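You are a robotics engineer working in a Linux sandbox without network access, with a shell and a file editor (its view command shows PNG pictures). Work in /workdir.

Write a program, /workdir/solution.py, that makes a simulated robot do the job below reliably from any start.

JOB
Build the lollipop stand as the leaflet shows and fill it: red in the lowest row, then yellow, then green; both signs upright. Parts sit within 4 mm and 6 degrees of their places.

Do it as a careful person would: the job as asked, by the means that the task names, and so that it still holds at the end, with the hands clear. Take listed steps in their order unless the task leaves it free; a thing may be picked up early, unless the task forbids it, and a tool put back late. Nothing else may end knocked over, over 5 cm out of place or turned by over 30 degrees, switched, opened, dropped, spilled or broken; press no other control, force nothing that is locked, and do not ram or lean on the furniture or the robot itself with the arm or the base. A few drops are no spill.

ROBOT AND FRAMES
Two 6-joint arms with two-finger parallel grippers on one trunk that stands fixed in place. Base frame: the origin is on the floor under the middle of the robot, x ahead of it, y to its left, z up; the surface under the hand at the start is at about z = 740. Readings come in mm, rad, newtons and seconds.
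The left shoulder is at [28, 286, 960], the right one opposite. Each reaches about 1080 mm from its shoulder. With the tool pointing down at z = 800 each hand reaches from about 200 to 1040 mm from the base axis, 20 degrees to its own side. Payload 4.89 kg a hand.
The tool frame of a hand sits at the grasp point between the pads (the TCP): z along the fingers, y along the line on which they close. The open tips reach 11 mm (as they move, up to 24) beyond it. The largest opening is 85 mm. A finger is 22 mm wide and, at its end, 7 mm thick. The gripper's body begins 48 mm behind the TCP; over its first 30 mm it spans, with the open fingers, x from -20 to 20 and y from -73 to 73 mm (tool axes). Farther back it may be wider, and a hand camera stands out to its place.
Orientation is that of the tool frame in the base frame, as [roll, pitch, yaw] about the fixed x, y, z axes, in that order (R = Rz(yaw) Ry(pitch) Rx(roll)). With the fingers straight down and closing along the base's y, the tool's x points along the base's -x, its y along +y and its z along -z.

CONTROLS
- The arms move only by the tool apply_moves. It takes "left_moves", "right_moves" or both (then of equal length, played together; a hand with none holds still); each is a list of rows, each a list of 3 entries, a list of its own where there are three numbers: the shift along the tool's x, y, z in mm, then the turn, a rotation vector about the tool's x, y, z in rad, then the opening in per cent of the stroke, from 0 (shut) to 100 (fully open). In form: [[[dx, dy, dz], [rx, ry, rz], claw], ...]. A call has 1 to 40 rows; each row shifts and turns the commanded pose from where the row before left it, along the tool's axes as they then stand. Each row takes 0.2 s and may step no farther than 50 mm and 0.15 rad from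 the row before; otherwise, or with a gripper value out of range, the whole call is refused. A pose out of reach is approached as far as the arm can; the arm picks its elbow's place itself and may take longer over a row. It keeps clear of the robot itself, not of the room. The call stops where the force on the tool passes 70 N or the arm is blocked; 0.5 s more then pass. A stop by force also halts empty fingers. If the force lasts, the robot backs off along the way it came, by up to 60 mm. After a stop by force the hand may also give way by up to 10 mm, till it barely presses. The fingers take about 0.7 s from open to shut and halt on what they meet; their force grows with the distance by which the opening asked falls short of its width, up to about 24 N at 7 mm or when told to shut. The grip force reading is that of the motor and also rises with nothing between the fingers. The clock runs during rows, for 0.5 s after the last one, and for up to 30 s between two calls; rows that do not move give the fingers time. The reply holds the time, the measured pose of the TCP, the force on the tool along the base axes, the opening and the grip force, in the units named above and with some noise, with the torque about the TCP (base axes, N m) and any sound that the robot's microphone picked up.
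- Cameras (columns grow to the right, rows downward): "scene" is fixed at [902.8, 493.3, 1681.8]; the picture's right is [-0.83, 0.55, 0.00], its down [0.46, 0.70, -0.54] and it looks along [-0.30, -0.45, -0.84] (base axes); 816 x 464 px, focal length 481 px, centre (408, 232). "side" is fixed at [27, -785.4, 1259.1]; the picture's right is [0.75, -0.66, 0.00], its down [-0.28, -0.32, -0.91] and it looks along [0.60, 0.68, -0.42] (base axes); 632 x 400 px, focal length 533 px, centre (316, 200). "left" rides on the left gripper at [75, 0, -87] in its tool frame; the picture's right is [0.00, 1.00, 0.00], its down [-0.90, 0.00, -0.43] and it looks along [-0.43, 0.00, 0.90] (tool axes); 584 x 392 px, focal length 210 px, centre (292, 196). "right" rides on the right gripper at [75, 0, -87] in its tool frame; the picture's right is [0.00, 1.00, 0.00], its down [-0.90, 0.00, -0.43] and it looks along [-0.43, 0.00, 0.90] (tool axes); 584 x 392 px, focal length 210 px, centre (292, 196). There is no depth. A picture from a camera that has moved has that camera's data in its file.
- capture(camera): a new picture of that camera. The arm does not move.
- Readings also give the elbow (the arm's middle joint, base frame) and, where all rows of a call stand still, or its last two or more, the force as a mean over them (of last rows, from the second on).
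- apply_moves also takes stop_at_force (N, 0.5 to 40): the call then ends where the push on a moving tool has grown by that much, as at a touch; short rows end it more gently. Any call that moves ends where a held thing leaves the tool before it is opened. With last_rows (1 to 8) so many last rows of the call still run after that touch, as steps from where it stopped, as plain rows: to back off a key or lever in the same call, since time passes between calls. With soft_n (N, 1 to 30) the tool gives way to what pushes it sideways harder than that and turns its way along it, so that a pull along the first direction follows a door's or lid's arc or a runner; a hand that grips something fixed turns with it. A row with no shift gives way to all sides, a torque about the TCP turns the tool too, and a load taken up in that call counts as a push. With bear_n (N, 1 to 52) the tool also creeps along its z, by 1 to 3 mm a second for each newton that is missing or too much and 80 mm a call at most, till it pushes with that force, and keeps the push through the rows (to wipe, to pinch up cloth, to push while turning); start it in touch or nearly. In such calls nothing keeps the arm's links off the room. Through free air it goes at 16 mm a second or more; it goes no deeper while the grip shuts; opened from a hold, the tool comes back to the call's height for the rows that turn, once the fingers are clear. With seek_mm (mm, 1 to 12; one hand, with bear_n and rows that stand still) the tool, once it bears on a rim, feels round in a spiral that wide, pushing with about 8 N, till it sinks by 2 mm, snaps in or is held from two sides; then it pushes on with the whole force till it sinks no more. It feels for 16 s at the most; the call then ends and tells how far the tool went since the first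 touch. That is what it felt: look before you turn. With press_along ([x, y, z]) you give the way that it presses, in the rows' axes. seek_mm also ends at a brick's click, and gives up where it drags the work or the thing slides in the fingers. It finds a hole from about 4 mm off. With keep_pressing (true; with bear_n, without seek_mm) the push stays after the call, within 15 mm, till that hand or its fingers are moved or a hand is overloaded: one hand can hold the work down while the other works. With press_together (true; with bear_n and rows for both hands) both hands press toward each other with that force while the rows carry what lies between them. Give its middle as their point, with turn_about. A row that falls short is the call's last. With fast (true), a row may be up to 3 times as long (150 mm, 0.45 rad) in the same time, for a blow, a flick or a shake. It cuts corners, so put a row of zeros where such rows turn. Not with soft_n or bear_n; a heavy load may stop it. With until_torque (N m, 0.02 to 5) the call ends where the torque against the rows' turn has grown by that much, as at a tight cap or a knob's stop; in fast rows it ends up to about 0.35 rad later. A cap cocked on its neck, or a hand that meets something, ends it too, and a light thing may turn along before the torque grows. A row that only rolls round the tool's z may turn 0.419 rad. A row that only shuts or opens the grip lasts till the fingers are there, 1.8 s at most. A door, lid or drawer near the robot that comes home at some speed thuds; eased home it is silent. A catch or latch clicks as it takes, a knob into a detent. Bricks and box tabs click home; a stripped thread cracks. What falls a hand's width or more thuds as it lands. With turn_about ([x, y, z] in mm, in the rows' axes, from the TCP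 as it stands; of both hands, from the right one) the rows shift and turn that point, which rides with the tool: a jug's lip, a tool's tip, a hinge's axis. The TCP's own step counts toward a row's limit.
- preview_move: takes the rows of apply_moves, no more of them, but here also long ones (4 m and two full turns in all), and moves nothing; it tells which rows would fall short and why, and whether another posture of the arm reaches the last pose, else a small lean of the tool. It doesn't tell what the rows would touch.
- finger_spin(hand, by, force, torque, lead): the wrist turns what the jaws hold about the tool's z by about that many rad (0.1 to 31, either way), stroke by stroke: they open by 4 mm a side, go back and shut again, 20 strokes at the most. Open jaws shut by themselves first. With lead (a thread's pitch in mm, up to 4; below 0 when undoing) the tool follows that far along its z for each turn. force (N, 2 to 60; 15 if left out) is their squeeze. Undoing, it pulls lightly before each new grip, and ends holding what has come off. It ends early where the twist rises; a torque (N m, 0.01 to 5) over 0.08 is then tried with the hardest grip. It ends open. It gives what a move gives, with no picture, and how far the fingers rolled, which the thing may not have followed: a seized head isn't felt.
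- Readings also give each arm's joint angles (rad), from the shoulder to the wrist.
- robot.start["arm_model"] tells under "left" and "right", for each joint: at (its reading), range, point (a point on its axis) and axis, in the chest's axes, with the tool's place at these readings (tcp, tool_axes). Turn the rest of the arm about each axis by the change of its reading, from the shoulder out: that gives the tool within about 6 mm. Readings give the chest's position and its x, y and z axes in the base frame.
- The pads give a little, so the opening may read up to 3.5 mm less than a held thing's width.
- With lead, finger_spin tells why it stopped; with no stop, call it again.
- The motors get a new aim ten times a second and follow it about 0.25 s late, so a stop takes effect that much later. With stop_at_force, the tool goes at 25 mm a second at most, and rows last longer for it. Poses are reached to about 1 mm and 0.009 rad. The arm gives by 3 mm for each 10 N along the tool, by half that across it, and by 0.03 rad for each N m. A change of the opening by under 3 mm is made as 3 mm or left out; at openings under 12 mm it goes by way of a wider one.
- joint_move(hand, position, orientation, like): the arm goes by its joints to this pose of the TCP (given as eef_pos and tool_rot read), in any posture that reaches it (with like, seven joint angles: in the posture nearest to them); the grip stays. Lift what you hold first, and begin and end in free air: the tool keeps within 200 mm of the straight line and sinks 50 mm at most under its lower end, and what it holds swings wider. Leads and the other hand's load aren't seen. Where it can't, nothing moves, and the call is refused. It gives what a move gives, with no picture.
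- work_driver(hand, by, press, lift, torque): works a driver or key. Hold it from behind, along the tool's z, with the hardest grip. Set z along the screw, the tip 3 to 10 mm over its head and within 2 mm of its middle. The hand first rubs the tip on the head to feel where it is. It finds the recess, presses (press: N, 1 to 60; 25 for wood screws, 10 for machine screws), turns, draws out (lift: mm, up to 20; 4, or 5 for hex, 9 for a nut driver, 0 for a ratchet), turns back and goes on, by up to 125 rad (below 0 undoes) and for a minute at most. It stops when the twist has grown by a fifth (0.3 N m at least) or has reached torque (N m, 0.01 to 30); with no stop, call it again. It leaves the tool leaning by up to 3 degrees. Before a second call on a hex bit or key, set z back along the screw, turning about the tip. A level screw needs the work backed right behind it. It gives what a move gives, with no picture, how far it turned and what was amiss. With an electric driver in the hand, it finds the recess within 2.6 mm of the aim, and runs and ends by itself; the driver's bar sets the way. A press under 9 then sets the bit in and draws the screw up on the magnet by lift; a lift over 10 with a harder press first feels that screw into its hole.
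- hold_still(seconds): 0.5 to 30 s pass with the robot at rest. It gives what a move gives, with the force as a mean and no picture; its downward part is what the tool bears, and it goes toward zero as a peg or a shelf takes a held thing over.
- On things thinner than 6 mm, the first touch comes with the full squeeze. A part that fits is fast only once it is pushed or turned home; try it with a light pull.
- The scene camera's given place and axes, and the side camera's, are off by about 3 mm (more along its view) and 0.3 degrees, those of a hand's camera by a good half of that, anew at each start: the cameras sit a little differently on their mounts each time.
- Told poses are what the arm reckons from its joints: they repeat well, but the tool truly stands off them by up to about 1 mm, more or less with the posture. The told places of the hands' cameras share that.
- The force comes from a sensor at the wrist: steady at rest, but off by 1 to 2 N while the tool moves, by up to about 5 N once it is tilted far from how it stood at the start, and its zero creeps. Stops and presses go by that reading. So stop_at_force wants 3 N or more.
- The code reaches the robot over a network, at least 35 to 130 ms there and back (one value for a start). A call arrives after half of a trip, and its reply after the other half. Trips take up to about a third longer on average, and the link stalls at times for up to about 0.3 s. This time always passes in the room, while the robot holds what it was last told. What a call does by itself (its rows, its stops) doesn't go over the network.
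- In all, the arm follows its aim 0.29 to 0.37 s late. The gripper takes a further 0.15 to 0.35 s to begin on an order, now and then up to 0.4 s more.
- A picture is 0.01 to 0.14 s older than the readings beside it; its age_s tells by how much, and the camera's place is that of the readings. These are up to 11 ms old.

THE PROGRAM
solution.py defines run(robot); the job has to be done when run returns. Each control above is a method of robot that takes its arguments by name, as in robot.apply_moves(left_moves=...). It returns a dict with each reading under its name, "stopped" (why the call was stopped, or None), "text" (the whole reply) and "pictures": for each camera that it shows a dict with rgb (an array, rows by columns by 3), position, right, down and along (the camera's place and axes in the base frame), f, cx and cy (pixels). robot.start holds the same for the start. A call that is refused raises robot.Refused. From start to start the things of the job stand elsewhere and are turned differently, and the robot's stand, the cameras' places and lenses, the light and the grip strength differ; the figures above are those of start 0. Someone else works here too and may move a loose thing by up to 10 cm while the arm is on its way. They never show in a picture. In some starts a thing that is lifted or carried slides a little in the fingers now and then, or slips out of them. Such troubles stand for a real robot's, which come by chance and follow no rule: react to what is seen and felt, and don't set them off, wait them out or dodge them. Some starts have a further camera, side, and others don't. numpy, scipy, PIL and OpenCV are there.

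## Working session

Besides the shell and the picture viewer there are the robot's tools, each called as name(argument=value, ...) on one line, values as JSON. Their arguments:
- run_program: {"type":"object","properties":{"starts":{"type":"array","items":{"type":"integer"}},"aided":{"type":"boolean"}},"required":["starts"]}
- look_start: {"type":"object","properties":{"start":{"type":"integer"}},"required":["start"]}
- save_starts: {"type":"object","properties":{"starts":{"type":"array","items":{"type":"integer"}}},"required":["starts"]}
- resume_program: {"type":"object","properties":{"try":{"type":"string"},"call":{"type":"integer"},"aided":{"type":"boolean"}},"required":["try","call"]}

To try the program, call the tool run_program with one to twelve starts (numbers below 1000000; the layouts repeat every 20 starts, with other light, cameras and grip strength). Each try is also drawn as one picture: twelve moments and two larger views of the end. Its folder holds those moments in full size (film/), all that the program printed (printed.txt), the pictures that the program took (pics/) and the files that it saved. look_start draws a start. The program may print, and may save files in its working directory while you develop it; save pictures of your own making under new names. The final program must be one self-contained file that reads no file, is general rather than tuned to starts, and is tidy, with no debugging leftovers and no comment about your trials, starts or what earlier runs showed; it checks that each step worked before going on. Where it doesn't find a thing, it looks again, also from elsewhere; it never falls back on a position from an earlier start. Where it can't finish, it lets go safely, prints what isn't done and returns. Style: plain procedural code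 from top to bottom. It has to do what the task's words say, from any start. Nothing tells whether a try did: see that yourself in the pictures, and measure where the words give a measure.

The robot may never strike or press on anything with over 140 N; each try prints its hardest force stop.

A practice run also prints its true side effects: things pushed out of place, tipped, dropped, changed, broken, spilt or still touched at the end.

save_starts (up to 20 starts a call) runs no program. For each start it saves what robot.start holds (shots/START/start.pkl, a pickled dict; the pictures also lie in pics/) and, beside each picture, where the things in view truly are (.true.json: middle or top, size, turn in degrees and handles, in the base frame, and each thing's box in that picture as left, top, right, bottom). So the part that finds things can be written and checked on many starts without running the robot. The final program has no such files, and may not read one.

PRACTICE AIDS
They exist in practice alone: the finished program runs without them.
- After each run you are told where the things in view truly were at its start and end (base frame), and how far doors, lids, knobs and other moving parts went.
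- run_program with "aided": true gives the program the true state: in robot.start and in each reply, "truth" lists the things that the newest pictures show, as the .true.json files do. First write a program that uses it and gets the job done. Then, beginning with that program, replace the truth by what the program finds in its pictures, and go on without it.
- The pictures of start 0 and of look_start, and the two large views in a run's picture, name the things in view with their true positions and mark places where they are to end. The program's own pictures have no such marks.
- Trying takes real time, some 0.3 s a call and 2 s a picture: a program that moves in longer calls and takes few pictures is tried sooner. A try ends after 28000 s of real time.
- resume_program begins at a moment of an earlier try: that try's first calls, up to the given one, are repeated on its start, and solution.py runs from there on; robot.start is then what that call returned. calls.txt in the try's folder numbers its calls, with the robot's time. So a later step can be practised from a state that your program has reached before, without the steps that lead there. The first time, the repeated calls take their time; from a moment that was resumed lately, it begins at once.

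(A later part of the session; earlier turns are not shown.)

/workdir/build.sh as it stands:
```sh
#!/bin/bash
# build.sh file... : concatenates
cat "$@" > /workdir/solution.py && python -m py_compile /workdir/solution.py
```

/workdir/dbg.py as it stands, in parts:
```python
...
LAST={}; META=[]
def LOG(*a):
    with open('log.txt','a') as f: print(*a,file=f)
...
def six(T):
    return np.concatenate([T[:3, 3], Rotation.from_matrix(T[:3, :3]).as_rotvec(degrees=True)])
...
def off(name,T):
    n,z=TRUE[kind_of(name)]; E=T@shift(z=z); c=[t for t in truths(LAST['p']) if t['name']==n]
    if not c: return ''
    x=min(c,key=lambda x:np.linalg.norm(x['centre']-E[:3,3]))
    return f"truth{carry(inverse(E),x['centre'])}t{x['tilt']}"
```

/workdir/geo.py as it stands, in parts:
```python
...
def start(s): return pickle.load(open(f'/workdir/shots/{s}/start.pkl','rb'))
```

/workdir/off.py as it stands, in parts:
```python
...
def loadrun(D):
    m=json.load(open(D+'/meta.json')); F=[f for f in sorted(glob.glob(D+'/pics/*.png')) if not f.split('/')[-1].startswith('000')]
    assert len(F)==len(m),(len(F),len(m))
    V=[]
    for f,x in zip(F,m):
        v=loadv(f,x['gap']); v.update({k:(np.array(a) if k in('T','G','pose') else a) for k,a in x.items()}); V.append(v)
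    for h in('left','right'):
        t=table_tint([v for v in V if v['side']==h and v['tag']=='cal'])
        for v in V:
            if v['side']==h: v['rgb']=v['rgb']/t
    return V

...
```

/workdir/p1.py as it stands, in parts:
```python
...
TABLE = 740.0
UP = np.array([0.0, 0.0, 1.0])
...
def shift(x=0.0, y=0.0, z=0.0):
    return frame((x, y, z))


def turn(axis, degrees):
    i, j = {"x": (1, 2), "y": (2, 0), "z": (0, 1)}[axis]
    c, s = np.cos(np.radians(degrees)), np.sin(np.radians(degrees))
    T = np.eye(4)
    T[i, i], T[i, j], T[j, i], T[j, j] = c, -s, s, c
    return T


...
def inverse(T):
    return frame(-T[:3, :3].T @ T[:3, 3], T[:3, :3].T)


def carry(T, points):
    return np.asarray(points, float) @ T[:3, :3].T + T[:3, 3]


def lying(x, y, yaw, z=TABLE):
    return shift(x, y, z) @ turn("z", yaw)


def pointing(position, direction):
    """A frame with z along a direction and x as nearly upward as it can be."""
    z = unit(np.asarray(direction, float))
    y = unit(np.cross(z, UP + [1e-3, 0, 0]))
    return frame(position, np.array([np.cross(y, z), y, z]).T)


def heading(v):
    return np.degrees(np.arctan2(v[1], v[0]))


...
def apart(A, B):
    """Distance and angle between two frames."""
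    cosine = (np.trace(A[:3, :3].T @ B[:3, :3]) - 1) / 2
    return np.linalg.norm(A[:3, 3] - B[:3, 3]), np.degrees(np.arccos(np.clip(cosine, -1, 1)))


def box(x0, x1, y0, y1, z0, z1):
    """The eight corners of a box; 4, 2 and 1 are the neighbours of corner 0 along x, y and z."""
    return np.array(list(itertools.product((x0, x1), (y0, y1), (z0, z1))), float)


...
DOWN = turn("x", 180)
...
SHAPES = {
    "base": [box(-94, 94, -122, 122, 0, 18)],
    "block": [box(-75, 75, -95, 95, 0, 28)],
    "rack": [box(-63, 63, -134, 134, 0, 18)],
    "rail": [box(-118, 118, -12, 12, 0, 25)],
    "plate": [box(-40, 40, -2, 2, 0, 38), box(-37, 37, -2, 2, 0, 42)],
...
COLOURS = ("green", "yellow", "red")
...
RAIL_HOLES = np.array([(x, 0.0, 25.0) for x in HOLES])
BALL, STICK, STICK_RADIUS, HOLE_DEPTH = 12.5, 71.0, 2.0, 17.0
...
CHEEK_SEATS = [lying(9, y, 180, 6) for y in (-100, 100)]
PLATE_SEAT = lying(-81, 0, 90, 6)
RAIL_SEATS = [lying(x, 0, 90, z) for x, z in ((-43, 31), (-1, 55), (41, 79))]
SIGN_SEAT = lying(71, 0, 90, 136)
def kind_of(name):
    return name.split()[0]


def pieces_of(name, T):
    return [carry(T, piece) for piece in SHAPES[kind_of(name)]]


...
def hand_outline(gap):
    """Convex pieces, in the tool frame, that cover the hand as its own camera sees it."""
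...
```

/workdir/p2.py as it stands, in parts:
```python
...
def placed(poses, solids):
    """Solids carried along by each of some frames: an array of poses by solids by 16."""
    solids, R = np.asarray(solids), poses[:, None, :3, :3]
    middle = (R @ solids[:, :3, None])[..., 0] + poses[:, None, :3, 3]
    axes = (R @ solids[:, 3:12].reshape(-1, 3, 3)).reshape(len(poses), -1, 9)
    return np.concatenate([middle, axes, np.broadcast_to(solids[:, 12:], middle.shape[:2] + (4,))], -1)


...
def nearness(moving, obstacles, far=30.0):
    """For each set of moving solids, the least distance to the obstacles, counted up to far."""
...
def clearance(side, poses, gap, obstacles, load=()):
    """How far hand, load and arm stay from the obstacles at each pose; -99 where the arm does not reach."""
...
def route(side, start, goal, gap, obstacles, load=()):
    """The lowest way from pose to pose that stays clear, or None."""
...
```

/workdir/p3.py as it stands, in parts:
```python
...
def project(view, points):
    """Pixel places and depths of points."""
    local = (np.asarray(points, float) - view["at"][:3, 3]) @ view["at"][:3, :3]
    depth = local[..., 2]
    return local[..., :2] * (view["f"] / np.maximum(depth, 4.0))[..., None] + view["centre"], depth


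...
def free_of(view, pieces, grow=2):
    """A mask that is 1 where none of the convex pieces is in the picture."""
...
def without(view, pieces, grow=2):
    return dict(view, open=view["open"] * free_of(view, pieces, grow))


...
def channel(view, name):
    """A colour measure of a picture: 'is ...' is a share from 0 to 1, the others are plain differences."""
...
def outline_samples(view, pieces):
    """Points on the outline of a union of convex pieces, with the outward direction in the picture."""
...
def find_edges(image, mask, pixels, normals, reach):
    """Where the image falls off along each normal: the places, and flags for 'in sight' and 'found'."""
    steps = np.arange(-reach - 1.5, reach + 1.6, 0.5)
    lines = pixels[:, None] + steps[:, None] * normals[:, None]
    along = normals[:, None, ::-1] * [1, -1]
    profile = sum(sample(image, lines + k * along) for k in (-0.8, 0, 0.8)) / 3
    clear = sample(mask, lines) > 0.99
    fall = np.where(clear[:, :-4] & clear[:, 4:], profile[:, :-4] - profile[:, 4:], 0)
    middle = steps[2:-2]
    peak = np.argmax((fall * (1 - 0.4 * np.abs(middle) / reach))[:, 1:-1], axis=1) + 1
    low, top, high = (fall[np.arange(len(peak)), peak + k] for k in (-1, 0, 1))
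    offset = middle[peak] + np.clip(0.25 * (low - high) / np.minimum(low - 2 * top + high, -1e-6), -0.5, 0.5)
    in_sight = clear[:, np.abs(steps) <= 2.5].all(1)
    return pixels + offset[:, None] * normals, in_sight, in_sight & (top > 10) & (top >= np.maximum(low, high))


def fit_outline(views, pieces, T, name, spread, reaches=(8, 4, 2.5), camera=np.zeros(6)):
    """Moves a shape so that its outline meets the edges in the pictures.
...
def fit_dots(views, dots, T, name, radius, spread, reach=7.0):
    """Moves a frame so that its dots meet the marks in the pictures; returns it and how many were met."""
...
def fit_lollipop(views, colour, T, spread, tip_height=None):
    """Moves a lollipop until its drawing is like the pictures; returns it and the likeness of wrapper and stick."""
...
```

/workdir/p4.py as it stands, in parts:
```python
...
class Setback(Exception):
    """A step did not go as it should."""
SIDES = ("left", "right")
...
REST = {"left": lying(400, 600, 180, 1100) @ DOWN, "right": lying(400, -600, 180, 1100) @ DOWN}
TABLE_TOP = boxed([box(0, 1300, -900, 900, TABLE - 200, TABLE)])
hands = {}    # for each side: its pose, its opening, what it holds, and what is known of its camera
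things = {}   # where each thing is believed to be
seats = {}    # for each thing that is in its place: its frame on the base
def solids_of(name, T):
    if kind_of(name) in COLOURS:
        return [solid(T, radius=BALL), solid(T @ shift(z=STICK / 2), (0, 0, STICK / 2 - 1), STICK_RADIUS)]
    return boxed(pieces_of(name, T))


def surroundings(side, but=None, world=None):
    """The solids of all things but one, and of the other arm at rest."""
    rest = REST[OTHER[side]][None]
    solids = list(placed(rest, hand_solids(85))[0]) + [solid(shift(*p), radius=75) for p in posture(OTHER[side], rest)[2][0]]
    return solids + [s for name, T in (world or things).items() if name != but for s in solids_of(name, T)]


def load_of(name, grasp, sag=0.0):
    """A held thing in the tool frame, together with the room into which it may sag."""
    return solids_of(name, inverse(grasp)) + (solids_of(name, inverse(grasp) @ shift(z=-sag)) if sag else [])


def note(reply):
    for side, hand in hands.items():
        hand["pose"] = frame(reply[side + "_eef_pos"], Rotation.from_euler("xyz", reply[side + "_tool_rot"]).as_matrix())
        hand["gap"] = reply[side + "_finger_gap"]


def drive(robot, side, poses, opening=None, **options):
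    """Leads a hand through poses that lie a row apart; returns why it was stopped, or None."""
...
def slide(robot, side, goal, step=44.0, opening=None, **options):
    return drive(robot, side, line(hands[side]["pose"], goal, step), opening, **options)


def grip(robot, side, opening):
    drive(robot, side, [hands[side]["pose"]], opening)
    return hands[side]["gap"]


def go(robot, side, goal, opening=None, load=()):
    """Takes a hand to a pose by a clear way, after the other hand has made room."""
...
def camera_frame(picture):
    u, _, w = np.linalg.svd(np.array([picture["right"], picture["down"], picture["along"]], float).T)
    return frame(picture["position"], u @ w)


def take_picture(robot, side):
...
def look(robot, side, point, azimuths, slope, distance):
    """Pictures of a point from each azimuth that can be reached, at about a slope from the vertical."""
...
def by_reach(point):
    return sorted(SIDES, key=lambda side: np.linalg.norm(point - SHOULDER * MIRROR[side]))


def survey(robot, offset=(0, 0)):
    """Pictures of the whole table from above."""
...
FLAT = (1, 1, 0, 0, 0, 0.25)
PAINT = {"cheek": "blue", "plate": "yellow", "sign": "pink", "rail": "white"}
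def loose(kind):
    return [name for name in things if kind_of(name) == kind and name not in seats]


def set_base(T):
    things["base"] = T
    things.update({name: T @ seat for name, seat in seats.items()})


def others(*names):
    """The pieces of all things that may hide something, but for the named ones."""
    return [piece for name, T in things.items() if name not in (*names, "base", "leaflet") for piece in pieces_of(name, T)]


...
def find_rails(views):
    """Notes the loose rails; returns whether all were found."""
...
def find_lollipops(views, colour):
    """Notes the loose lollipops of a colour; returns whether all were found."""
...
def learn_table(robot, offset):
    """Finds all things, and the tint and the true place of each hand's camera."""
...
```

```bash
cd /workdir && cat > p5.py <<'E'

# ---------------------------------------------------------------- choosing a grasp
# A grasp is (cost, the tool's frame in the thing's frame, opening before it, width held).

STAND_OFF = 70.0
RISE = {"cheek": 50, "plate": 50, "rail": 50, "sign": 68, "green": 45, "yellow": 45, "red": 45}


def part_grasps(kind):
    """Grasps from above on a part's faces; deep ones near its centre of mass cost least."""
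    width, middle, heights, offsets, openings = {
        "cheek": (6, -21, (54, 58, 62, 66, 70), (0,), (20, 15)), "plate": (4, 0, (25, 30), (0, 18, -18), (20, 14)),
        "rail": (24, 0, (12.5, 16, 20), (0, 20, -20, 46, -46), (40, 32)), "sign": (4, 0, (48, 56, 64), (0,), (20, 14)),
    }[kind]
    return [(0.25 * (z - heights[0]) + 0.06 * abs(offset) + 0.04 * abs(tilt) + 0.15 * (openings[0] - opening),
             shift(middle + offset, 0, z) @ turn("z", flip) @ turn("y", tilt) @ DOWN @ shift(z=-14), opening, width)
            for z in heights for offset in offsets for tilt in (0, 15, -15, 25, -25) for flip in (0, 180) for opening in openings]


def planting_grasps():
    """Grasps on a lollipop's ball, slanted so that the hand can then stand it upright."""
    return [(0.06 * abs(slant - 43) + 2.0 * bool(flip) + 0.15 * (40 - opening),
             turn("z", roll) @ turn("y", -slant) @ shift(3, 0, -16) @ turn("z", flip), opening, 25)
            for slant in (31, 41, 51, 61, 71) for roll in range(0, 360, 15) for flip in (0, 180) for opening in (40, 33)]


def moving_grasps(T):
    """All grasps from above by which a lollipop can be moved: on its ball or on its stick."""
    leans = [(0, 0)] + list(itertools.product((18, 36), range(0, 360, 45)))
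    grasps = [(0.02 * lean + 0.4 * (depth - 16) + 0.15 * (40 - opening), inverse(T) @ shift(*T[:3, 3]) @ turn("z", toward)
               @ turn("y", lean) @ turn("z", roll) @ DOWN @ shift(z=-depth), opening, 25)
              for lean, toward in leans for roll in range(0, 360, 20) for depth in (16, 22, 26) for opening in (40, 32)]
    return grasps + [(1.5 + 0.05 * (along - 38) + 0.15 * (20 - opening), shift(z=along) @ turn("z", roll) @ turn("y", -slant)
                      @ shift(z=-21) @ turn("z", flip), opening, 4)
                     for along in (38, 50, 60) for slant in (81, 100) for roll in range(-30, 31, 15) for flip in (0, 180) for opening in (20, 13)]


def release_opening(width):
    return max(width + 8, 14)


def room_at(side, poses, opening, width, obstacles, own=()):
    """The least clearance of a hand that comes to each pose open and leaves it upward shut, or the other way round."""
    poses = np.array(poses)
    room = np.where(clearance(side, poses, width, TABLE_TOP) > 0.3, 99.0, -99.0)
    steps = [(poses @ shift(z=-back), opening, obstacles + list(own)) for back in (0, 12, 25, 45, STAND_OFF)]
    for moved, gap, solids in steps + [(shift(z=up) @ poses, width, obstacles) for up in (0, 25, 68)]:
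        room[room > 0] = np.minimum(room[room > 0], clearance(side, moved[room > 0], gap, solids))
    return room


def rated_grasps(name, grasps, sides, world):
    """The grasps that are free, as (merit, side, grasp), the best first."""
    T, rated = world[name], []
    for side, sizes in itertools.product(sides, {grasp[2:] for grasp in grasps}):
        group = [grasp for grasp in grasps if grasp[2:] == sizes and (T @ grasp[1])[2, 2] < -0.35]
        if group:
            rooms = room_at(side, [T @ grasp[1] for grasp in group], *sizes, surroundings(side, name, world), solids_of(name, T))
            rated += [(min(room, 8) - grasp[0] - 3 * abs((T @ grasp[1])[2, 1]) - 0.5 * sides.index(side), side, grasp)
                      for room, grasp in zip(rooms, group) if room > 1]
    return sorted(rated, key=lambda entry: -entry[0])


def plan(name, grasps, targets, sides=None, world=None):
    """The best way to bring a thing to one of the targets, or None."""
    world, best = world or things, None
    rise = shift(z=RISE[kind_of(name)])
    for merit, side, (_, G, opening, width) in rated_grasps(name, grasps, sides or by_reach(world[name][:3, 3]), world)[:60]:
        if best and merit <= best["merit"]:
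            break
        obstacles, ends = surroundings(side, name, world), [target @ G for target in targets]
        rooms = room_at(side, ends, release_opening(width), width, obstacles)
        merits = merit - np.maximum(6 - rooms, 0)
        for k in np.argsort(-np.minimum(rooms, 12), kind="stable")[:3]:
            if rooms[k] < 1.5 or best and merits[k] <= best["merit"]:
                break
            if route(side, rise @ world[name] @ G, rise @ ends[k], width, TABLE_TOP + obstacles, load_of(name, G)):
                best = {"name": name, "side": side, "grasp": G, "opening": opening, "width": width, "target": targets[k], "merit": merits[k]}
    return best


def best_plan(names, grasps, targets):
    plans = [plan(name, grasps, targets) for name in names]
    return max((way for way in plans if way), key=lambda way: way["merit"], default=None)


# ---------------------------------------------------------------- taking and putting down

def come_near(robot, way):
    go(robot, way["side"], things[way["name"]] @ way["grasp"] @ shift(z=-STAND_OFF), way["opening"])


def take(robot, way):
    """Grips a thing from the stand-off and lifts it clear."""
    side, name = way["side"], way["name"]
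    hand, goal = hands[side], things[name] @ way["grasp"]
    hand["width"] = way["width"]
    slide(robot, side, goal @ shift(z=-45), stop_at_force=8)
    if slide(robot, side, goal, 8, stop_at_force=8) and apart(hand["pose"], goal)[0] > 4:
        raise Setback("the fingers met something on their way")
    if abs(grip(robot, side, 0) - way["width"]) > 2.5:
        raise Setback("the fingers did not close on it")
    hand.update(holds=name, taken_at=hand["pose"])
    if slide(robot, side, shift(z=RISE[kind_of(name)]) @ goal, 8):
        raise Setback("it did not come free")


def bring(robot, way, height):
    """Carries the held thing to a height above its target."""
    load = load_of(way["name"], way["grasp"], 0 if kind_of(way["name"]) in COLOURS else 25)
    go(robot, way["side"], shift(z=height) @ way["target"] @ way["grasp"], load=load)


def lower(robot, side, goal, force=6):
    """Goes down to a pose, or until something is touched; returns the height that is left."""
    slide(robot, side, goal, 3, stop_at_force=force)
    return hands[side]["pose"][2, 3] - goal[2, 3]


def let_go(robot, side):
    """Opens the fingers and draws the hand back; notes where the thing it held was left."""
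    hand = hands[side]
    hand["holds"] = None
    grip(robot, side, max(release_opening(hand["width"]), hand["gap"] + 6 * (hand["gap"] < 79)))
    slide(robot, side, hand["pose"] @ shift(z=-STAND_OFF), 12)


def recover(robot):
    """After a setback: puts back what a hand still holds, and frees the hands."""
    for side, hand in hands.items():
        name = hand["holds"]
        try:
            if name:
                grasp = inverse(things[name]) @ hand["taken_at"]
                slide(robot, side, shift(z=25) @ hand["pose"], 8, stop_at_force=15)
                go(robot, side, shift(z=RISE[kind_of(name)]) @ hand["taken_at"], load=load_of(name, grasp))
                lower(robot, side, hand["taken_at"])
        except Setback as trouble:
            print(f"The {name} could not be put back: {trouble}")
            if hand["holds"]:
                lower(robot, side, shift(z=TABLE + 30 - hand["pose"][2, 3]) @ hand["pose"])
        if hand["holds"] or hand["gap"] < 80 and hand["pose"][2, 3] < 1000:
            let_go(robot, side)


# ---------------------------------------------------------------- building the stand

def fit_part(views, name, T):
    """A part's frame as the pictures show it, and whether they show it well."""
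    if kind_of(name) == "rail":
        views = [without(view, others(name, *(n for n in things if kind_of(n) in ("cheek", "rail", "rack", "block"))), 1) for view in views]
        T, rings = fit_dots(views, RAIL_HOLES, T, "blue", 6, (5, 5, 5, 0.5, 4, 3))
        LOG("fit", name, rings, six(T), off(name, T))  # dbg
        return T, rings >= max(4, 2.4 * len(views))
    foot = carry(T, box(-120, 120, -4, 4, -10, 13) * [np.abs(SHAPES[kind_of(name)])[..., 0].max() / 115, 1, 1])
    clear = []
    for view in views:
        front = np.sign(carry(inverse(T), view["at"][:3, 3])[1])
        hiding = [piece for other, at in things.items() if other not in (name, "base", "rack", "leaflet") for piece in pieces_of(other, at)
                  if kind_of(other) == kind_of(name) or front * carry(inverse(T), piece.mean(0))[1] > 0]
        clear.append(without(view, hiding + [foot]))
    T, share, _ = fit_outline(clear, SHAPES[kind_of(name)], T, PAINT[kind_of(name)], (5, 5, 5, 3, 3, 3), (12, 6, 3, 2.5))
    LOG("fit", name, round(share, 2), six(T), off(name, T))  # dbg
    return T, share > 0.5


def measure(robot, side, name):
    """Looks at a part from several sides and notes where it really is."""
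    T = things[name]
    middle, along = np.mean(np.vstack(pieces_of(name, T)), 0), heading(T[:3, 0])
    if kind_of(name) == "rail":
        views = look(robot, side, middle, (along + 90, along - 90), 22, 200)
    else:
        views = look(robot, side, middle, along + np.array([55, 125, 235, 305]), 38, 240)
    T, seen = fit_part(views, name, T) if views else (T, False)
    if not seen:
        raise Setback("it is not where it should be")
    things[name] = T
    return views


def refit_base(views, held=()):
    """Brings the belief about the base into line with new pictures."""
    views = [without(view, others() + list(held)) for view in views]
    base, share, _ = fit_outline(views, SHAPES["base"], things["base"], "dark", 2 * np.array(FLAT))
    LOG("base", round(share, 2), six(inverse(things["base"]) @ base), off("base", base))  # dbg
    if share < 0.4:
        raise Setback("the base is not where it was")
    set_base(base)


def across_cheeks(seat):
    """A seat that spans the cheeks, moved to where the cheeks really stand."""
    points = [carry(seats[name], carry(inverse(nominal), seat[:3, 3] + [0, nominal[1, 3], 0]))
              for name, nominal in zip(sorted((n for n in seats if kind_of(n) == "cheek"), key=lambda n: seats[n][1, 3]), CHEEK_SEATS)]
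    return lying(*np.mean(points, 0)[:2], heading(points[1] - points[0]), seat[2, 3])


def sits(T, seat):
    """Whether a part is in a seat on the base, either way round."""
    errors = [apart(T, things["base"] @ seat @ turn("z", flip)) for flip in (0, 180)]
    return any(distance < 3 and angle < 4 for distance, angle in errors)


def insert_part(robot, way):
    """Lowers the held part into its seat, feeling for the seat where it does not go straight in."""
    side, name, hand = way["side"], way["name"], hands[way["side"]]
    seat, rise = inverse(things["base"]) @ way["target"], RISE[kind_of(name)]
    bring(robot, way, rise)
    view = take_picture(robot, side)
    held = view["tool"] @ inverse(way["grasp"])
    if kind_of(name) == "rail":
        held, rings = fit_dots([view], RAIL_HOLES, held, "blue", 6, (4, 0.3, 5, 0.2, 3, 0.3), 10)
        LOG("held", rings, six(way["grasp"] @ inverse(view["tool"]) @ held), off(name, held))  # dbg
        way["grasp"] = inverse(held) @ view["tool"]
    LOG("held", off(name, held))  # dbg
    refit_base([view], pieces_of(name, held))
    goal = things["base"] @ seat @ way["grasp"]
    slide(robot, side, shift(z=rise - 3) @ goal)
    left = lower(robot, side, shift(z=rise - 32) @ goal) + rise - 32
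    if left < rise - 30:
        left = lower(robot, side, shift(z=-3) @ goal) - 3
    LOG("left", round(left, 1))  # dbg
    if left > 2.5:
        drive(robot, side, [hand["pose"]] * 3, bear_n=12, seek_mm=4, press_along=(-hand["pose"][2, :3]).tolist())
        LOG("sought", six(inverse(goal @ inverse(way["grasp"])) @ hand["pose"] @ inverse(way["grasp"])))  # dbg
    things[name] = things["base"] @ seat
    let_go(robot, side)


def find_again(robot, kind, attempt):
    """Looks over the whole table for the base and for the loose things."""
    views = survey(robot, (-25 * (attempt % 3), 35 * (attempt % 3 - 1)))
    if kind in COLOURS:
        return all([find_lollipops(views, colour) for colour in COLOURS])
    if kind == "rail":
        return find_rails(views)
    return True


def fit_in(robot, kind, seat):
    """One attempt at putting a loose part of a kind in a seat."""
    flips = (0,) if kind == "cheek" else (0, 180)
    targets = [things["base"] @ seat @ turn("z", flip) for flip in flips]
    name = next((name for name in loose(kind) if sits(things[name], seat)), None)
    if name is None:
        way = best_plan(loose(kind)[:1] if kind == "cheek" else loose(kind), part_grasps(kind), targets)
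        if way is None:
            raise Setback("no grasp is free")
        name, side = way["name"], way["side"]
        measure(robot, side, name)
        way = plan(name, part_grasps(kind), targets, [side])
        if way is None:
            raise Setback("no grasp is free")
        LOG("way", side, name, round(way["merit"], 1), six(way["grasp"]), way["opening"])  # dbg
        come_near(robot, way)
        take(robot, way)
        insert_part(robot, way)
    else:
        side = by_reach(things[name][:3, 3])[0]
    refit_base(measure(robot, side, name))
    LOG("sits", six(inverse(things["base"] @ seat) @ things[name]))  # dbg
    if not sits(things[name], seat):
        raise Setback("it does not sit right")
    seats[name] = inverse(things["base"]) @ things[name]


# ---------------------------------------------------------------- filling the stand

def hole_frames(rail, number):
    """A lollipop standing in a hole, turned in every way; the hand comes from the front in the first ones."""
    hole = seats[rail] if seats[rail][1, 0] > 0 else seats[rail] @ turn("z", 180)
    centre = carry(hole, RAIL_HOLES[number]) + UP * (STICK - HOLE_DEPTH)
    return [things["base"] @ lying(*centre[:2], 180 + swing, centre[2]) @ DOWN for swing in sorted(range(-165, 181, 15), key=abs)]


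def stands(T, hole):
    return np.linalg.norm(T[:2, 3] - hole[:2, 3]) < 8 and abs(T[2, 3] - hole[2, 3]) < 6


def take_lollipop(robot, way):
    """Has a last look at a lollipop, takes it, and sees how it lies in the fingers."""
    side, name = way["side"], way["name"]
    LOG("way", side, name, round(way["merit"], 1), six(way["grasp"]), way["opening"], things[name][:3, 3])  # dbg
    come_near(robot, way)
    T, wrapper, stick = fit_lollipop([take_picture(robot, side)], kind_of(name), things[name], (3, 3, 0.3, 1.5, 1.5))
    LOG("pre", round(wrapper, 2), round(stick, 2), six(inverse(things[name]) @ T), off(name, T))  # dbg
    if wrapper < 0.75 or apart(T, things[name])[0] > 7:
        raise Setback("it is not where it was seen")
    things[name] = T
    take(robot, way)


def in_fingers(view, way, spread):
    """Measures the held lollipop and corrects the grasp by it."""
    T, wrapper, stick = fit_lollipop([dict(view, at=inverse(view["tool"]) @ view["at"])], kind_of(way["name"]), inverse(way["grasp"]), spread)
    LOG("held", round(wrapper, 2), round(stick, 2), T[:3, 3], six(way["grasp"] @ T), off(way["name"], view["tool"] @ T))  # dbg
    if wrapper < 0.6:
        raise Setback("it is not seen in the fingers")
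    return inverse(T)


def plant(robot, way):
    """Stands the held lollipop in its hole."""
    side, name = way["side"], way["name"]
    seat = inverse(things["base"]) @ way["target"]
    way["grasp"] = in_fingers(take_picture(robot, side), way, (2, 0.3, 2, 6, 6))
    bring(robot, way, RISE[kind_of(name)])
    slide(robot, side, shift(z=HOLE_DEPTH + 11) @ way["target"] @ way["grasp"])
    view = take_picture(robot, side)
    in_fingers(view, way, (2, 0.3, 2, 3, 3))  # dbg
    rails = [rail for rail in seats if kind_of(rail) == "rail"]
    hiding = [piece for other in seats if kind_of(other) in COLOURS for piece in pieces_of(other, things[other])]
    dots = np.vstack([carry(seats[rail], RAIL_HOLES) for rail in rails])
    view = without(view, hiding + pieces_of(name, view["tool"] @ inverse(way["grasp"])), 1)
    base, rings = fit_dots([view], dots, things["base"], "blue", 6, (2, 2, 0.3, 0, 0, 0.5))
    LOG("rings", rings, six(inverse(things["base"]) @ base))  # dbg
    if rings:
        set_base(base)
    else:
        refit_base([view])
    hole = things["base"] @ seat
    for offset in ((0, 0), (2.5, 0), (-2.5, 0), (0, 2.5), (0, -2.5)):
        goal = hole @ shift(*offset) @ way["grasp"]
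        slide(robot, side, shift(z=HOLE_DEPTH + 7) @ goal)
        left = lower(robot, side, shift(z=1.5) @ goal, 4)
        LOG("left", round(left, 1))  # dbg
        if left < 7:
            things[name] = hole
            return let_go(robot, side)
        slide(robot, side, shift(z=10) @ hands[side]["pose"])
    raise Setback("the stick does not find the hole")


def spare_places(name, world):
    """Free places on the table where a lollipop could lie, the nearest first."""
    dip = np.degrees(np.arcsin((BALL - STICK_RADIUS) / STICK))
    places = np.array([pointing((x, y, TABLE + BALL), (turn("z", yaw) @ turn("y", dip))[:3, 0]) for yaw in (0, 40, -40, 80, -80)
                       for x in np.arange(400, things["leaflet"][0, 3] - 90, 40) for y in np.arange(things["block"][1, 3] - 200, 360, 40)])
    room = nearness(placed(places, solids_of(name, np.eye(4))), surroundings("left", name, world), 60)
    places = places[room > 45]
    return places[np.argsort(np.linalg.norm(places[:, :3, 3] - things[name][:3, 3], axis=1))]


def move_aside(robot, name, holes, world):
    """Lays a lollipop down where it can be taken for planting; returns whether there was a way to."""
    for place in spare_places(name, world)[::5][:12]:
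        later = plan(name, planting_grasps(), holes, world={**world, name: place})
        way = later and later["merit"] > 2 and plan(name, moving_grasps(things[name]), [shift(z=1) @ place @ turn("z", roll) for roll in range(0, 360, 10)])
        if way:
            take_lollipop(robot, way)
            bring(robot, way, RISE[kind_of(name)])
            lower(robot, way["side"], way["target"] @ way["grasp"], 4)
            things[name] = place
            let_go(robot, way["side"])
            return True
    return False


def fill_hole(robot, colour, rail, number):
    """One attempt at standing a loose lollipop of a colour in a hole."""
    holes = hole_frames(rail, number)
    name = next((name for name in loose(colour) if stands(things[name], holes[0])), None)
    if name is None:
        way = best_plan(loose(colour), planting_grasps(), holes)
        if way is None and any(move_aside(robot, name, holes, things) for name in loose(colour)):
            way = best_plan(loose(colour), planting_grasps(), holes)
        if way is None:
            raise Setback("no grasp is free")
        name = way["name"]
        take_lollipop(robot, way)
        plant(robot, way)
        T, wrapper, stick = fit_lollipop([take_picture(robot, way["side"])], colour, things[name], (3, 3, 1, 2, 2))
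        LOG("stands", round(wrapper, 2), round(stick, 2), six(inverse(things[name]) @ T), off(name, T))  # dbg
        if wrapper < 0.7 or not stands(T, things[name]):
            raise Setback("it does not stand in its hole")
        things[name] = T
    seats[name] = inverse(things["base"]) @ things[name]


# ---------------------------------------------------------------- the job

def persist(robot, what, kind, step, *arguments):
    """Does a step; after a setback it frees the hands, looks again and tries anew."""
    LOG("=====", what)  # dbg
    for attempt in range(6):
        try:
            if attempt:
                find_again(robot, kind, attempt)
            return step(robot, *arguments)
        except Setback as trouble:
            print(f"{what}: {trouble}")
            LOG("!!!!!", what, trouble)  # dbg
            recover(robot)
    raise Setback(what)


def run(robot):
    for side in SIDES:
        hands[side] = {"opening": 85.0, "holds": None, "width": 0.0}
    note(robot.start)
    for side, hand in hands.items():
        hand["mount"] = inverse(hand["pose"]) @ camera_frame(robot.start["pictures"][side])
    try:
        learn_table(robot, (0, 0))
        for seat in CHEEK_SEATS:
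            persist(robot, "a cheek", "cheek", fit_in, "cheek", seat)
        persist(robot, "the price plate", "plate", fit_in, "plate", PLATE_SEAT)
        for seat in RAIL_SEATS:
            persist(robot, "a rail", "rail", fit_in, "rail", across_cheeks(seat))
        rails = sorted((name for name in seats if kind_of(name) == "rail"), key=lambda name: -seats[name][2, 3])
        for colour, rail in zip(COLOURS, rails):
            for number in range(4):
                persist(robot, f"a {colour} lollipop", colour, fill_hole, colour, rail, number)
        persist(robot, "the sign", "sign", fit_in, "sign", across_cheeks(SIGN_SEAT))
        print("The stand is built and filled.")
    except Setback as trouble:
        print(f"Not done: {trouble}, and the steps after it.")
    for side in SIDES:
        go(robot, side, REST[side], 85)
E
./build.sh p1.py p2.py p3.py dbg.py p4.py p5.py && wc -l solution.py
```

```text
1389 solution.py
```

run_program(starts=[0], aided=true)

```text
start 0: the program ran to its end; ended at 344 s after 181 calls; force stops 0; side effects: none; picture: runs/014_start0/film.png
truly, at the start (base frame, mm): stand base middle [503.0, -7.0, 749.0], turned -92.0 degrees; stepped cheek middle [766.0, 316.0, 826.0], turned -107.0 degrees; stepped cheek middle [722.0, 329.0, 826.0], turned -107.0 degrees; price plate middle [686.0, 209.0, 767.0], turned -107.0 degrees; pink sign middle [797.0, 265.0, 793.0], turned -107.0 degrees; white rail middle [546.0, 263.0, 752.0], turned -92.0 degrees; strawberry lollipop middle [819.0, -335.0, 748.0], turned -89.0 degrees; strawberry lollipop middle [664.0, 8.0, 748.0], turned 20.0 degrees; strawberry lollipop middle [753.0, -193.0, 748.0], turned 80.0 degrees; strawberry lollipop middle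 [659.0, -101.0, 748.0], turned 90.0 degrees; white rail middle [618.0, 306.0, 752.0], turned -90.0 degrees; lemon lollipop middle [781.0, -445.0, 748.0], turned 177.0 degrees; lemon lollipop middle [736.0, 56.0, 748.0], turned 77.0 degrees; lemon lollipop middle [805.0, -265.0, 748.0], turned 162.0 degrees; lemon lollipop middle [636.0, -449.0, 748.0], turned -30.0 degrees; white rail middle [421.0, 286.0, 752.0], turned 125.0 degrees
truly, at the end (base frame, mm): stand base middle [503.0, -7.0, 749.0], turned -92.0 degrees; stepped cheek middle [766.0, 316.0, 826.0], turned -107.0 degrees; stepped cheek middle [722.0, 329.0, 826.0], turned -107.0 degrees; price plate middle [686.0, 209.0, 767.0], turned -107.0 degrees; pink sign middle [797.0, 265.0, 793.0], turned -107.0 degrees; white rail middle [546.0, 263.0, 752.0], turned -92.0 degrees; strawberry lollipop middle [819.0, -335.0, 748.0], turned -89.0 degrees; strawberry lollipop middle [664.0, 8.0, 748.0], turned 20.0 degrees; strawberry lollipop middle [753.0, -193.0, 748.0], turned 80.0 degrees; strawberry lollipop middle [659.0, -101.0, 748.0], turned 90.0 degrees; white rail middle [618.0, 306.0, 752.0], turned -90.0 degrees; lemon lollipop middle [781.0, -445.0, 748.0], turned 177.0 degrees; lemon lollipop middle [736.0, 56.0, 748.0], turned 77.0 degrees; lemon lollipop middle [805.0, -265.0, 748.0], turned 162.0 degrees; lemon lollipop middle [636.0, -449.0, 748.0], turned -30.0 degrees; white rail middle [421.0, 286.0, 752.0], turned 125.0 degrees
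a cheek: it is not where it should be
a cheek: it is not where it should be
a cheek: it is not where it should be
a cheek: it is not where it should be
a cheek: it is not where it should be
a cheek: it is not where it should be
Not done: a cheek, and the steps after it.
```

```bash
cd /workdir && wc -l p?.py dbg.py; grep -v '^   [.#]' runs/014_start0/log.txt | head -60; grep -n 'picture 1[4-7]' runs/014_start0/log.txt; ls runs/014_start0/pics | sed -n 30,50p | tr '\n' ' '
```

```text
  145 p1.py
  142 p2.py
  392 p3.py
  259 p4.py
  420 p5.py
   31 dbg.py
 1389 total
leaflet 0.99 [ 880. -116.  740.    0.    0.    0.]
base 0.81 [505. -10. 740.   0.   0.   0.]
block 0.91 [ 660. -296.  740.    0.    0.    0.]
rack 0.63 [752. 272. 740.   0.   0. -18.]
cal right 0.77 [ 1.5  0.1 -0.6  0.  -0.  -0. ] [501.4  -7.7 740.    0.    0.   -1.8]
cal left 0.87 [ 2.2 -0.3  0.2  0.1  0.   0. ] [501.3  -6.7 740.    0.    0.   -1.8]
slot [np.float32(1.0716481), np.float32(-0.018013477)]
rail 0.97 27 [617.8 306.5 740.    0.    0.   89.8]
rail 0.96 23 [419.9 287.  740.    0.    0.  124.7]
rail 0.96 29 [545.9 264.  740.    0.    0.   88.4]
green [ 462.5 -190.   753. ] [ 465.1 -190.8  752.5] [0.72, -0.69, -0.12] 0.94 0.81
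green [ 455.  -347.5  753. ] [ 456.8 -352.7  752.5] [0.63, -0.77, -0.12] 0.93 0.8
green [752.5 -22.5 753. ] [751.7 -22.  752.5] [0.07, -0.99, -0.13] 0.94 0.88
green [ 610. -180.  753.] [ 611.8 -180.5  752.5] [0.99, 0.06, -0.13] 0.9 0.77
yellow [760.  50. 753.] [764.7  50.2 752.5] [-0.97, 0.19, -0.13] 0.88 0.85
yellow [ 622.5 -472.5  753. ] [ 620.9 -476.9  752.5] [0.44, 0.89, -0.1] 0.89 0.75
yellow [ 812.5 -240.   753. ] [ 814.4 -238.3  752.5] [-0.35, -0.92, -0.14] 0.9 0.86
yellow [ 780. -415.  753.] [ 780.7 -416.2  752.5] [-0.02, -0.99, -0.12] 0.9 0.82
red [ 772.5 -195.   753. ] [ 781.3 -197.3  752.5] [-0.98, 0.14, -0.14] 0.87 0.68
red [ 682.5 -102.5  753. ] [ 688.1 -102.7  752.5] [-0.99, 0.04, -0.13] 0.89 0.85
red [672.5 -20.  753. ] [672.1 -20.2 752.5] [-0.3, 0.95, -0.12] 0.91 0.91
red [ 785.  -337.5  753. ] [ 788.9 -337.3  752.5] [0.99, 0.07, -0.12] 0.87 0.63
===== a cheek
fit cheek 1 0.3 [720.6 329.2 746.4   0.3  -0.1  73.3] truth[ 0.5 -1.2 -0.4]t0
!!!!! a cheek it is not where it should be
fit cheek 1 0.31 [720.5 329.  746.4   0.2  -0.   73.3] truth[ 0.6 -1.2 -0.4]t0
!!!!! a cheek it is not where it should be
fit cheek 1 0.38 [720.5 329.2 746.3   0.3  -0.2  73.2] truth[ 0.7 -1.3 -0.3]t0
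!!!!! a cheek it is not where it should be
fit cheek 1 0.32 [720.6 329.3 746.3   0.3  -0.2  73.2] truth[ 0.5 -1.3 -0.3]t0
!!!!! a cheek it is not where it should be
fit cheek 1 0.32 [720.7 329.5 746.3   0.3  -0.2  73.1] truth[ 0.3 -1.2 -0.3]t0
!!!!! a cheek it is not where it should be
fit cheek 1 0.33 [720.7 329.4 746.5   0.3  -0.2  73.2] truth[ 0.5 -1.2 -0.5]t0
!!!!! a cheek it is not where it should be
62:   #39 picture 14 look<measure
64:   #41 picture 15 look<measure
66:   #43 picture 16 look<measure
68:   #45 picture 17 look<measure
037_left.png 039_left.json 039_left.png 042_left.json 042_left.png 044_left.json 044_left.png 048_left.json 048_left.png 051_left.json 051_left.png 054_left.json 054_left.png 056_left.json 056_left.png 060_left.json 060_left.png 062_left.json 062_left.png 068_right.json 068_right.png 
```

```bash
cd /workdir
cat > rep.py <<'E'
# replay helpers: loads the program + a run's pictures
import json,glob,sys,time,pickle,os
for f in ('p1.py','p2.py','p3.py','dbg.py','p4.py','p5.py'): exec(open('/workdir/'+f).read())
def LOG(*a): print(*a)
LAST['p']={}
def rundir(n,s=None): return sorted(glob.glob(f'/workdir/runs/{n:03d}_start{"*" if s is None else s}'))
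def metas(D): return [json.loads(l) for l in open(D+'/meta.jsonl')]
def pics(D): return sorted([f for f in glob.glob(D+'/pics/*.png') if not os.path.basename(f).startswith('000')],key=lambda f:int(os.path.basename(f).split('_')[0]))
def load(D,k,M=None,F=None):
    M=M or metas(D); F=F or pics(D); m=M[k]; f=F[k]; p=json.load(open(f.replace('.png','.json')))
    v=dict(m,rgb=cv2.imread(f)[:,:,::-1].astype(np.float32)/np.float32(m['tint']),at=np.array(m['at']),tool=np.array(m['tool']),f=p['f'],centre=np.array([p['cx'],p['cy']])-.5,channels={},file=f)
    v['open']=free_of(v,[carry(v['tool'],q) for q in hand_outline(m['gap'])])
    return v
def state(v):
    things.clear(); seats.clear()
    things.update({k:np.array(a) for k,a in v['things'].items()})
    seats.update({k:inverse(things['base'])@things[k] for k in v['seats']})
    LAST['p']={'truth':v['truth']}
def show(v,pieces=(),pts=(),sc=1):
    im=np.clip(v['rgb']*(0.65+0.35*v['open'][...,None]),0,255).astype(np.uint8)[:,:,::-1].copy()
    im=cv2.resize(im,None,fx=sc,fy=sc,interpolation=cv2.INTER_CUBIC)
    for P in pieces:
        q,n=outline_samples(v,P)
        for a in project(v,q)[0]: cv2.circle(im,tuple(int(k) for k in (a+.5)*sc),0,(0,255,255),1)
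    for p in pts: cv2.circle(im,tuple(int(k) for k in np.clip((project(v,p)[0]+.5)*sc,-9999,9999)),1,(255,255,0),-1)
    return im
def crop(v,im,point,half,sc=1):
    c=(project(v,point)[0]*sc).astype(int); h=int(half*sc); im=cv2.copyMakeBorder(im,h,h,h,h,cv2.BORDER_CONSTANT)
    c=np.clip(c,0,[im.shape[1]-2*h,im.shape[0]-2*h]); return im[c[1]:c[1]+2*h,c[0]:c[0]+2*h]
def sheet(ims,cols,name='v/a.png'):
    ims=list(ims)+[np.zeros_like(ims[0])]*(-len(ims)%cols)
    cv2.imwrite('/workdir/'+name,np.vstack([np.hstack(ims[i:i+cols]) for i in range(0,len(ims),cols)]))
E
python - <<'E'
from rep import *
D=rundir(14)[0]; V=[load(D,k) for k in range(14,18)]; state(V[0])
T,ok=fit_part(V,'cheek 1',things['cheek 1'])
sheet([crop(v,show(v,[pieces_of('cheek',T)],sc=2.5),T[:3,3]+[0,0,70],100,2.5) for v in V],2)
E
```

```text
fit cheek 1 0.3 [720.7 329.3 746.6   0.3  -0.1  73.2] truth[ 0.4 -1.1 -0.6]t0
```

View /workdir/v/a.png

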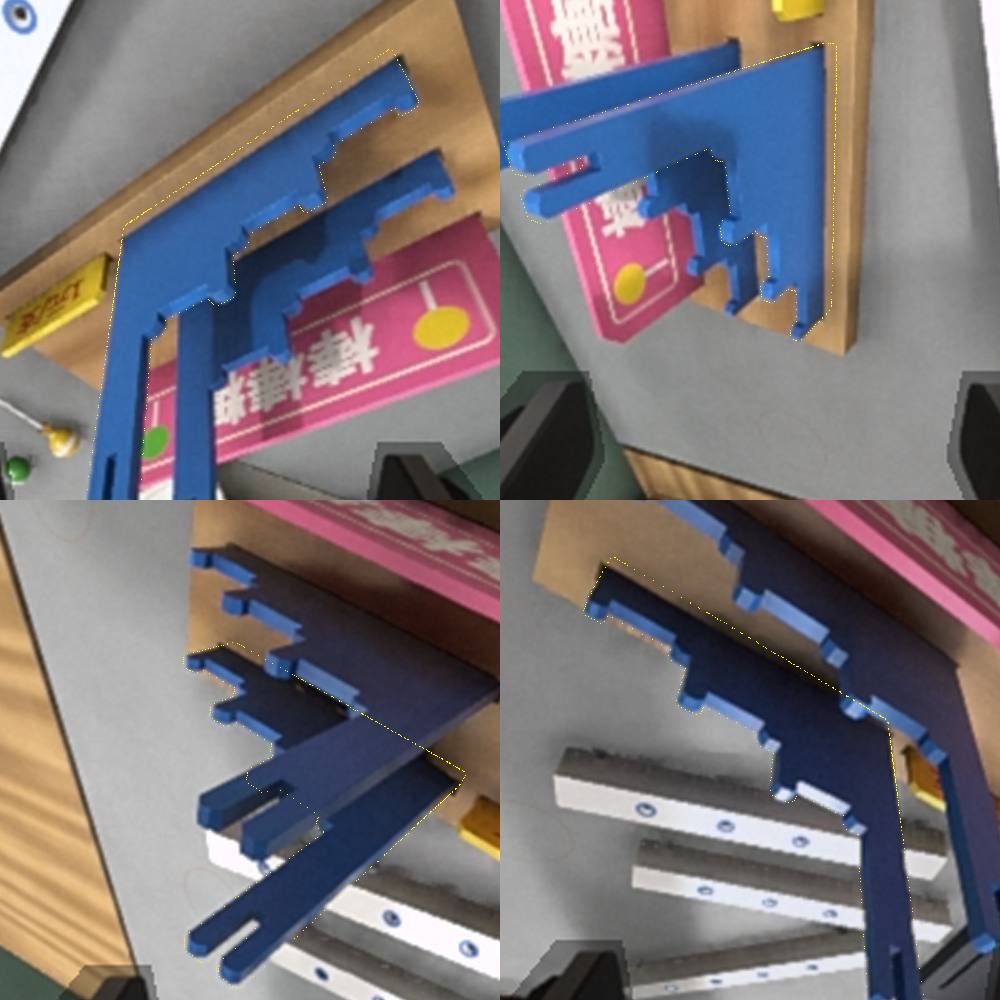

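```bash
cd /workdir && cat > t6.py <<'E'
from rep import *
D=rundir(14)[0]; V=[load(D,k) for k in range(14,18)]; state(V[0])
T,ok=fit_part(V,'cheek 1',things['cheek 1'])
ims=[]
for v in V:
    p,n=outline_samples(v,pieces_of('cheek',T)); px=project(v,p)[0]
    e,s,f=find_edges(channel(v,'blue'),v['open'],px,n,2.5)
    r=((e-px)*n).sum(1); loc=carry(inverse(T),p)
    print(len(p),s.sum(),f.sum(),np.percentile(r[f],[10,30,50,70,90]))
    for nm,m in (('back',loc[:,0]<-71.9),('postfront',(abs(loc[:,0]+52)<.1)),('front',loc[:,0]>71.9)): print('   ',nm,(m&f).sum(),m.sum(),np.median(r[m&f]).round(2) if (m&f).any() else '')
    c=channel(v,'blue'); im=cv2.resize(np.clip(128+c,0,255).astype(np.uint8),None,fx=3,fy=3,interpolation=cv2.INTER_NEAREST); im=cv2.cvtColor(im,cv2.COLOR_GRAY2BGR)
    for a,k,rr in zip(px,f,r): cv2.circle(im,tuple(int(q) for q in (a+.5)*3),1,(0,255,0) if k and abs(rr)<1 else (0,255,255) if k else (0,0,255),-1)
    ims.append(crop(v,im,T[:3,3]+[0,0,90],100,3))
sheet([ims[0],ims[3]],2)
E
python t6.py
```

```text
fit cheek 1 0.3 [720.7 329.3 746.6   0.3  -0.1  73.2] truth[ 0.4 -1.1 -0.6]t0
438 438 83 [-0.7 -0.6 -0.5 -0.2 -0.1]
    back 36 135 -0.52
    postfront 13 27 -0.55
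    front 5 23 0.64
472 472 77 [-1.9 -0.2 -0.1  0.   0.1]
    back 33 168 -0.01
    postfront 2 30 -1.13
    front 2 18 -0.48
459 459 66 [-1.  -0.7 -0.6 -0.2  0.2]
    back 23 159 -0.15
    postfront 12 30 -0.22
    front 2 21 -0.59
437 437 110 [-1.1 -0.5 -0.2 -0.1  0. ]
    back 63 135 -0.22
    postfront 10 27 -0.83
    front 9 22 -0.17
```

View /workdir/v/a.png

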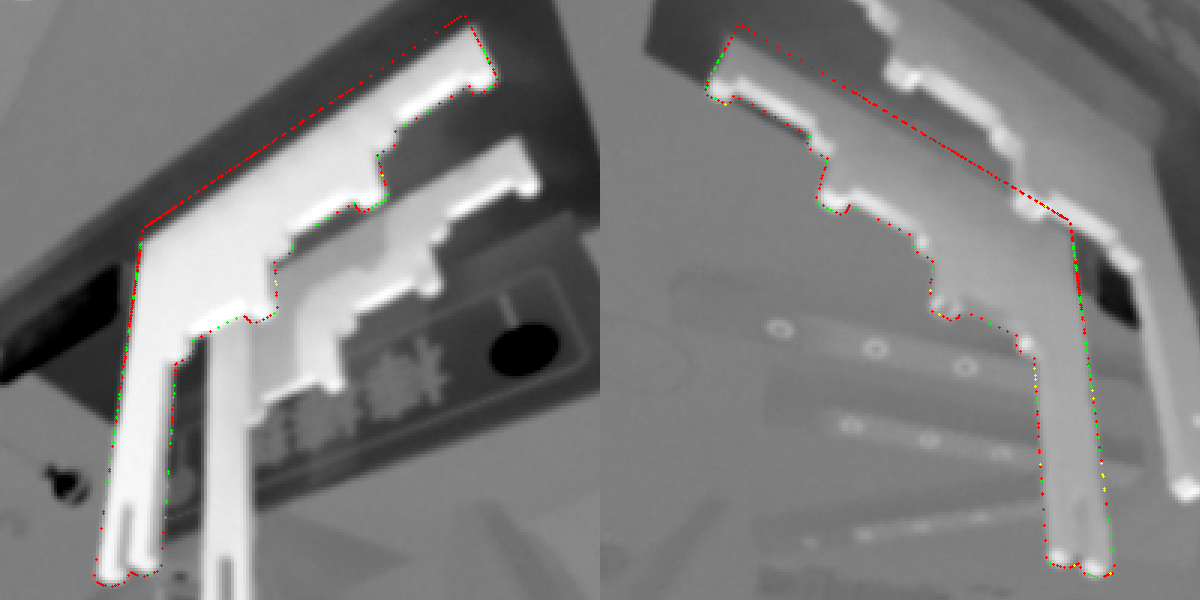

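```bash
cd /workdir && python - <<'E'
s=open('p3.py').read()
s=s.replace('''    peak = np.argmax((fall * (1 - 0.4 * np.abs(middle) / reach))[:, 1:-1], axis=1) + 1
''','''    crests = fall[:, 1:-1] * (fall[:, 1:-1] >= np.maximum(fall[:, :-2], fall[:, 2:]))
    peak = np.argmax(crests * (1 - 0.4 * np.abs(middle[1:-1]) / reach), axis=1) + 1
''')
open('p3.py','w').write(s)
E
python t6.py; ./build.sh p1.py p2.py p3.py dbg.py p4.py p5.py
```

```text
fit cheek 1 0.91 [720.5 329.4 746.3   0.4  -0.1  73.3] truth[ 0.4 -1.2 -0.3]t0
438 438 262 [-1.2 -0.7 -0.5 -0.4  0.3]
    back 125 135 -0.54
    postfront 27 27 -0.64
    front 19 23 0.71
472 472 258 [-2.  -0.9 -0.7 -0.3  0.2]
    back 119 168 -0.81
    postfront 23 30 -0.96
    front 16 18 -0.58
459 459 255 [-1.4 -0.8 -0.5 -0.4  0.2]
    back 127 159 -0.51
    postfront 29 30 -0.54
    front 19 21 -1.02
437 437 289 [-1.  -0.5 -0.3 -0.1  1.3]
    back 119 135 -0.28
    postfront 27 27 -0.75
    front 18 22 -0.1
```

run_program(starts=[0], aided=true)

```text
start 0: the program ran to its end; ended at 1130 s after 535 calls; force stops 0; side effects: none; picture: runs/015_start0/film.png
truly, at the start (base frame, mm): stand base middle [503.0, -7.0, 749.0], turned -92.0 degrees; stepped cheek middle [766.0, 316.0, 826.0], turned -107.0 degrees; stepped cheek middle [722.0, 329.0, 826.0], turned -107.0 degrees; price plate middle [686.0, 209.0, 767.0], turned -107.0 degrees; pink sign middle [797.0, 265.0, 793.0], turned -107.0 degrees; white rail middle [546.0, 263.0, 752.0], turned -92.0 degrees; strawberry lollipop middle [819.0, -335.0, 748.0], turned -89.0 degrees; strawberry lollipop middle [664.0, 8.0, 748.0], turned 20.0 degrees; strawberry lollipop middle [753.0, -193.0, 748.0], turned 80.0 degrees; strawberry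 lollipop middle [659.0, -101.0, 748.0], turned 90.0 degrees; white rail middle [618.0, 306.0, 752.0], turned -90.0 degrees; lemon lollipop middle [781.0, -445.0, 748.0], turned 177.0 degrees; lemon lollipop middle [736.0, 56.0, 748.0], turned 77.0 degrees; lemon lollipop middle [805.0, -265.0, 748.0], turned 162.0 degrees; lemon lollipop middle [636.0, -449.0, 748.0], turned -30.0 degrees; white rail middle [421.0, 286.0, 752.0], turned 125.0 degrees
truly, at the end (base frame, mm): stand base middle [502.0, -8.0, 749.0], turned -92.0 degrees; stepped cheek middle [514.0, 92.0, 826.0], turned -2.0 degrees; stepped cheek middle [508.0, -108.0, 826.0], turned -2.0 degrees; price plate middle [421.0, -5.0, 767.0], turned -92.0 degrees; pink sign middle [795.0, 265.0, 793.0], turned -107.0 degrees; white rail middle [459.0, -7.0, 783.0], turned 88.0 degrees; strawberry lollipop middle [819.0, -335.0, 748.0], turned -89.0 degrees; strawberry lollipop middle [664.0, 8.0, 748.0], turned 20.0 degrees; strawberry lollipop middle [753.0, -193.0, 748.0], turned 80.0 degrees; strawberry lollipop middle [659.0, -101.0, 748.0], turned 90.0 degrees; white rail middle [543.0, -9.0, 831.0], turned -92.0 degrees; lemon lollipop middle [781.0, -445.0, 748.0], turned 177.0 degrees; lemon lollipop middle [736.0, 56.0, 748.0], turned 77.0 degrees; lemon lollipop middle [805.0, -265.0, 748.0], turned 162.0 degrees; lemon lollipop middle [636.0, -449.0, 748.0], turned -30.0 degrees; white rail middle [501.0, -8.0, 807.0], turned 88.0 degrees
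a cheek: it does not sit right
a green lollipop: it does not stand in its hole
a green lollipop: the stick does not find the hole
a green lollipop: the stick does not find the hole
a green lollipop: the stick does not find the hole
a green lollipop: the stick does not find the hole
a green lollipop: the stick does not find the hole
Not done: a green lollipop, and the steps after it.
```

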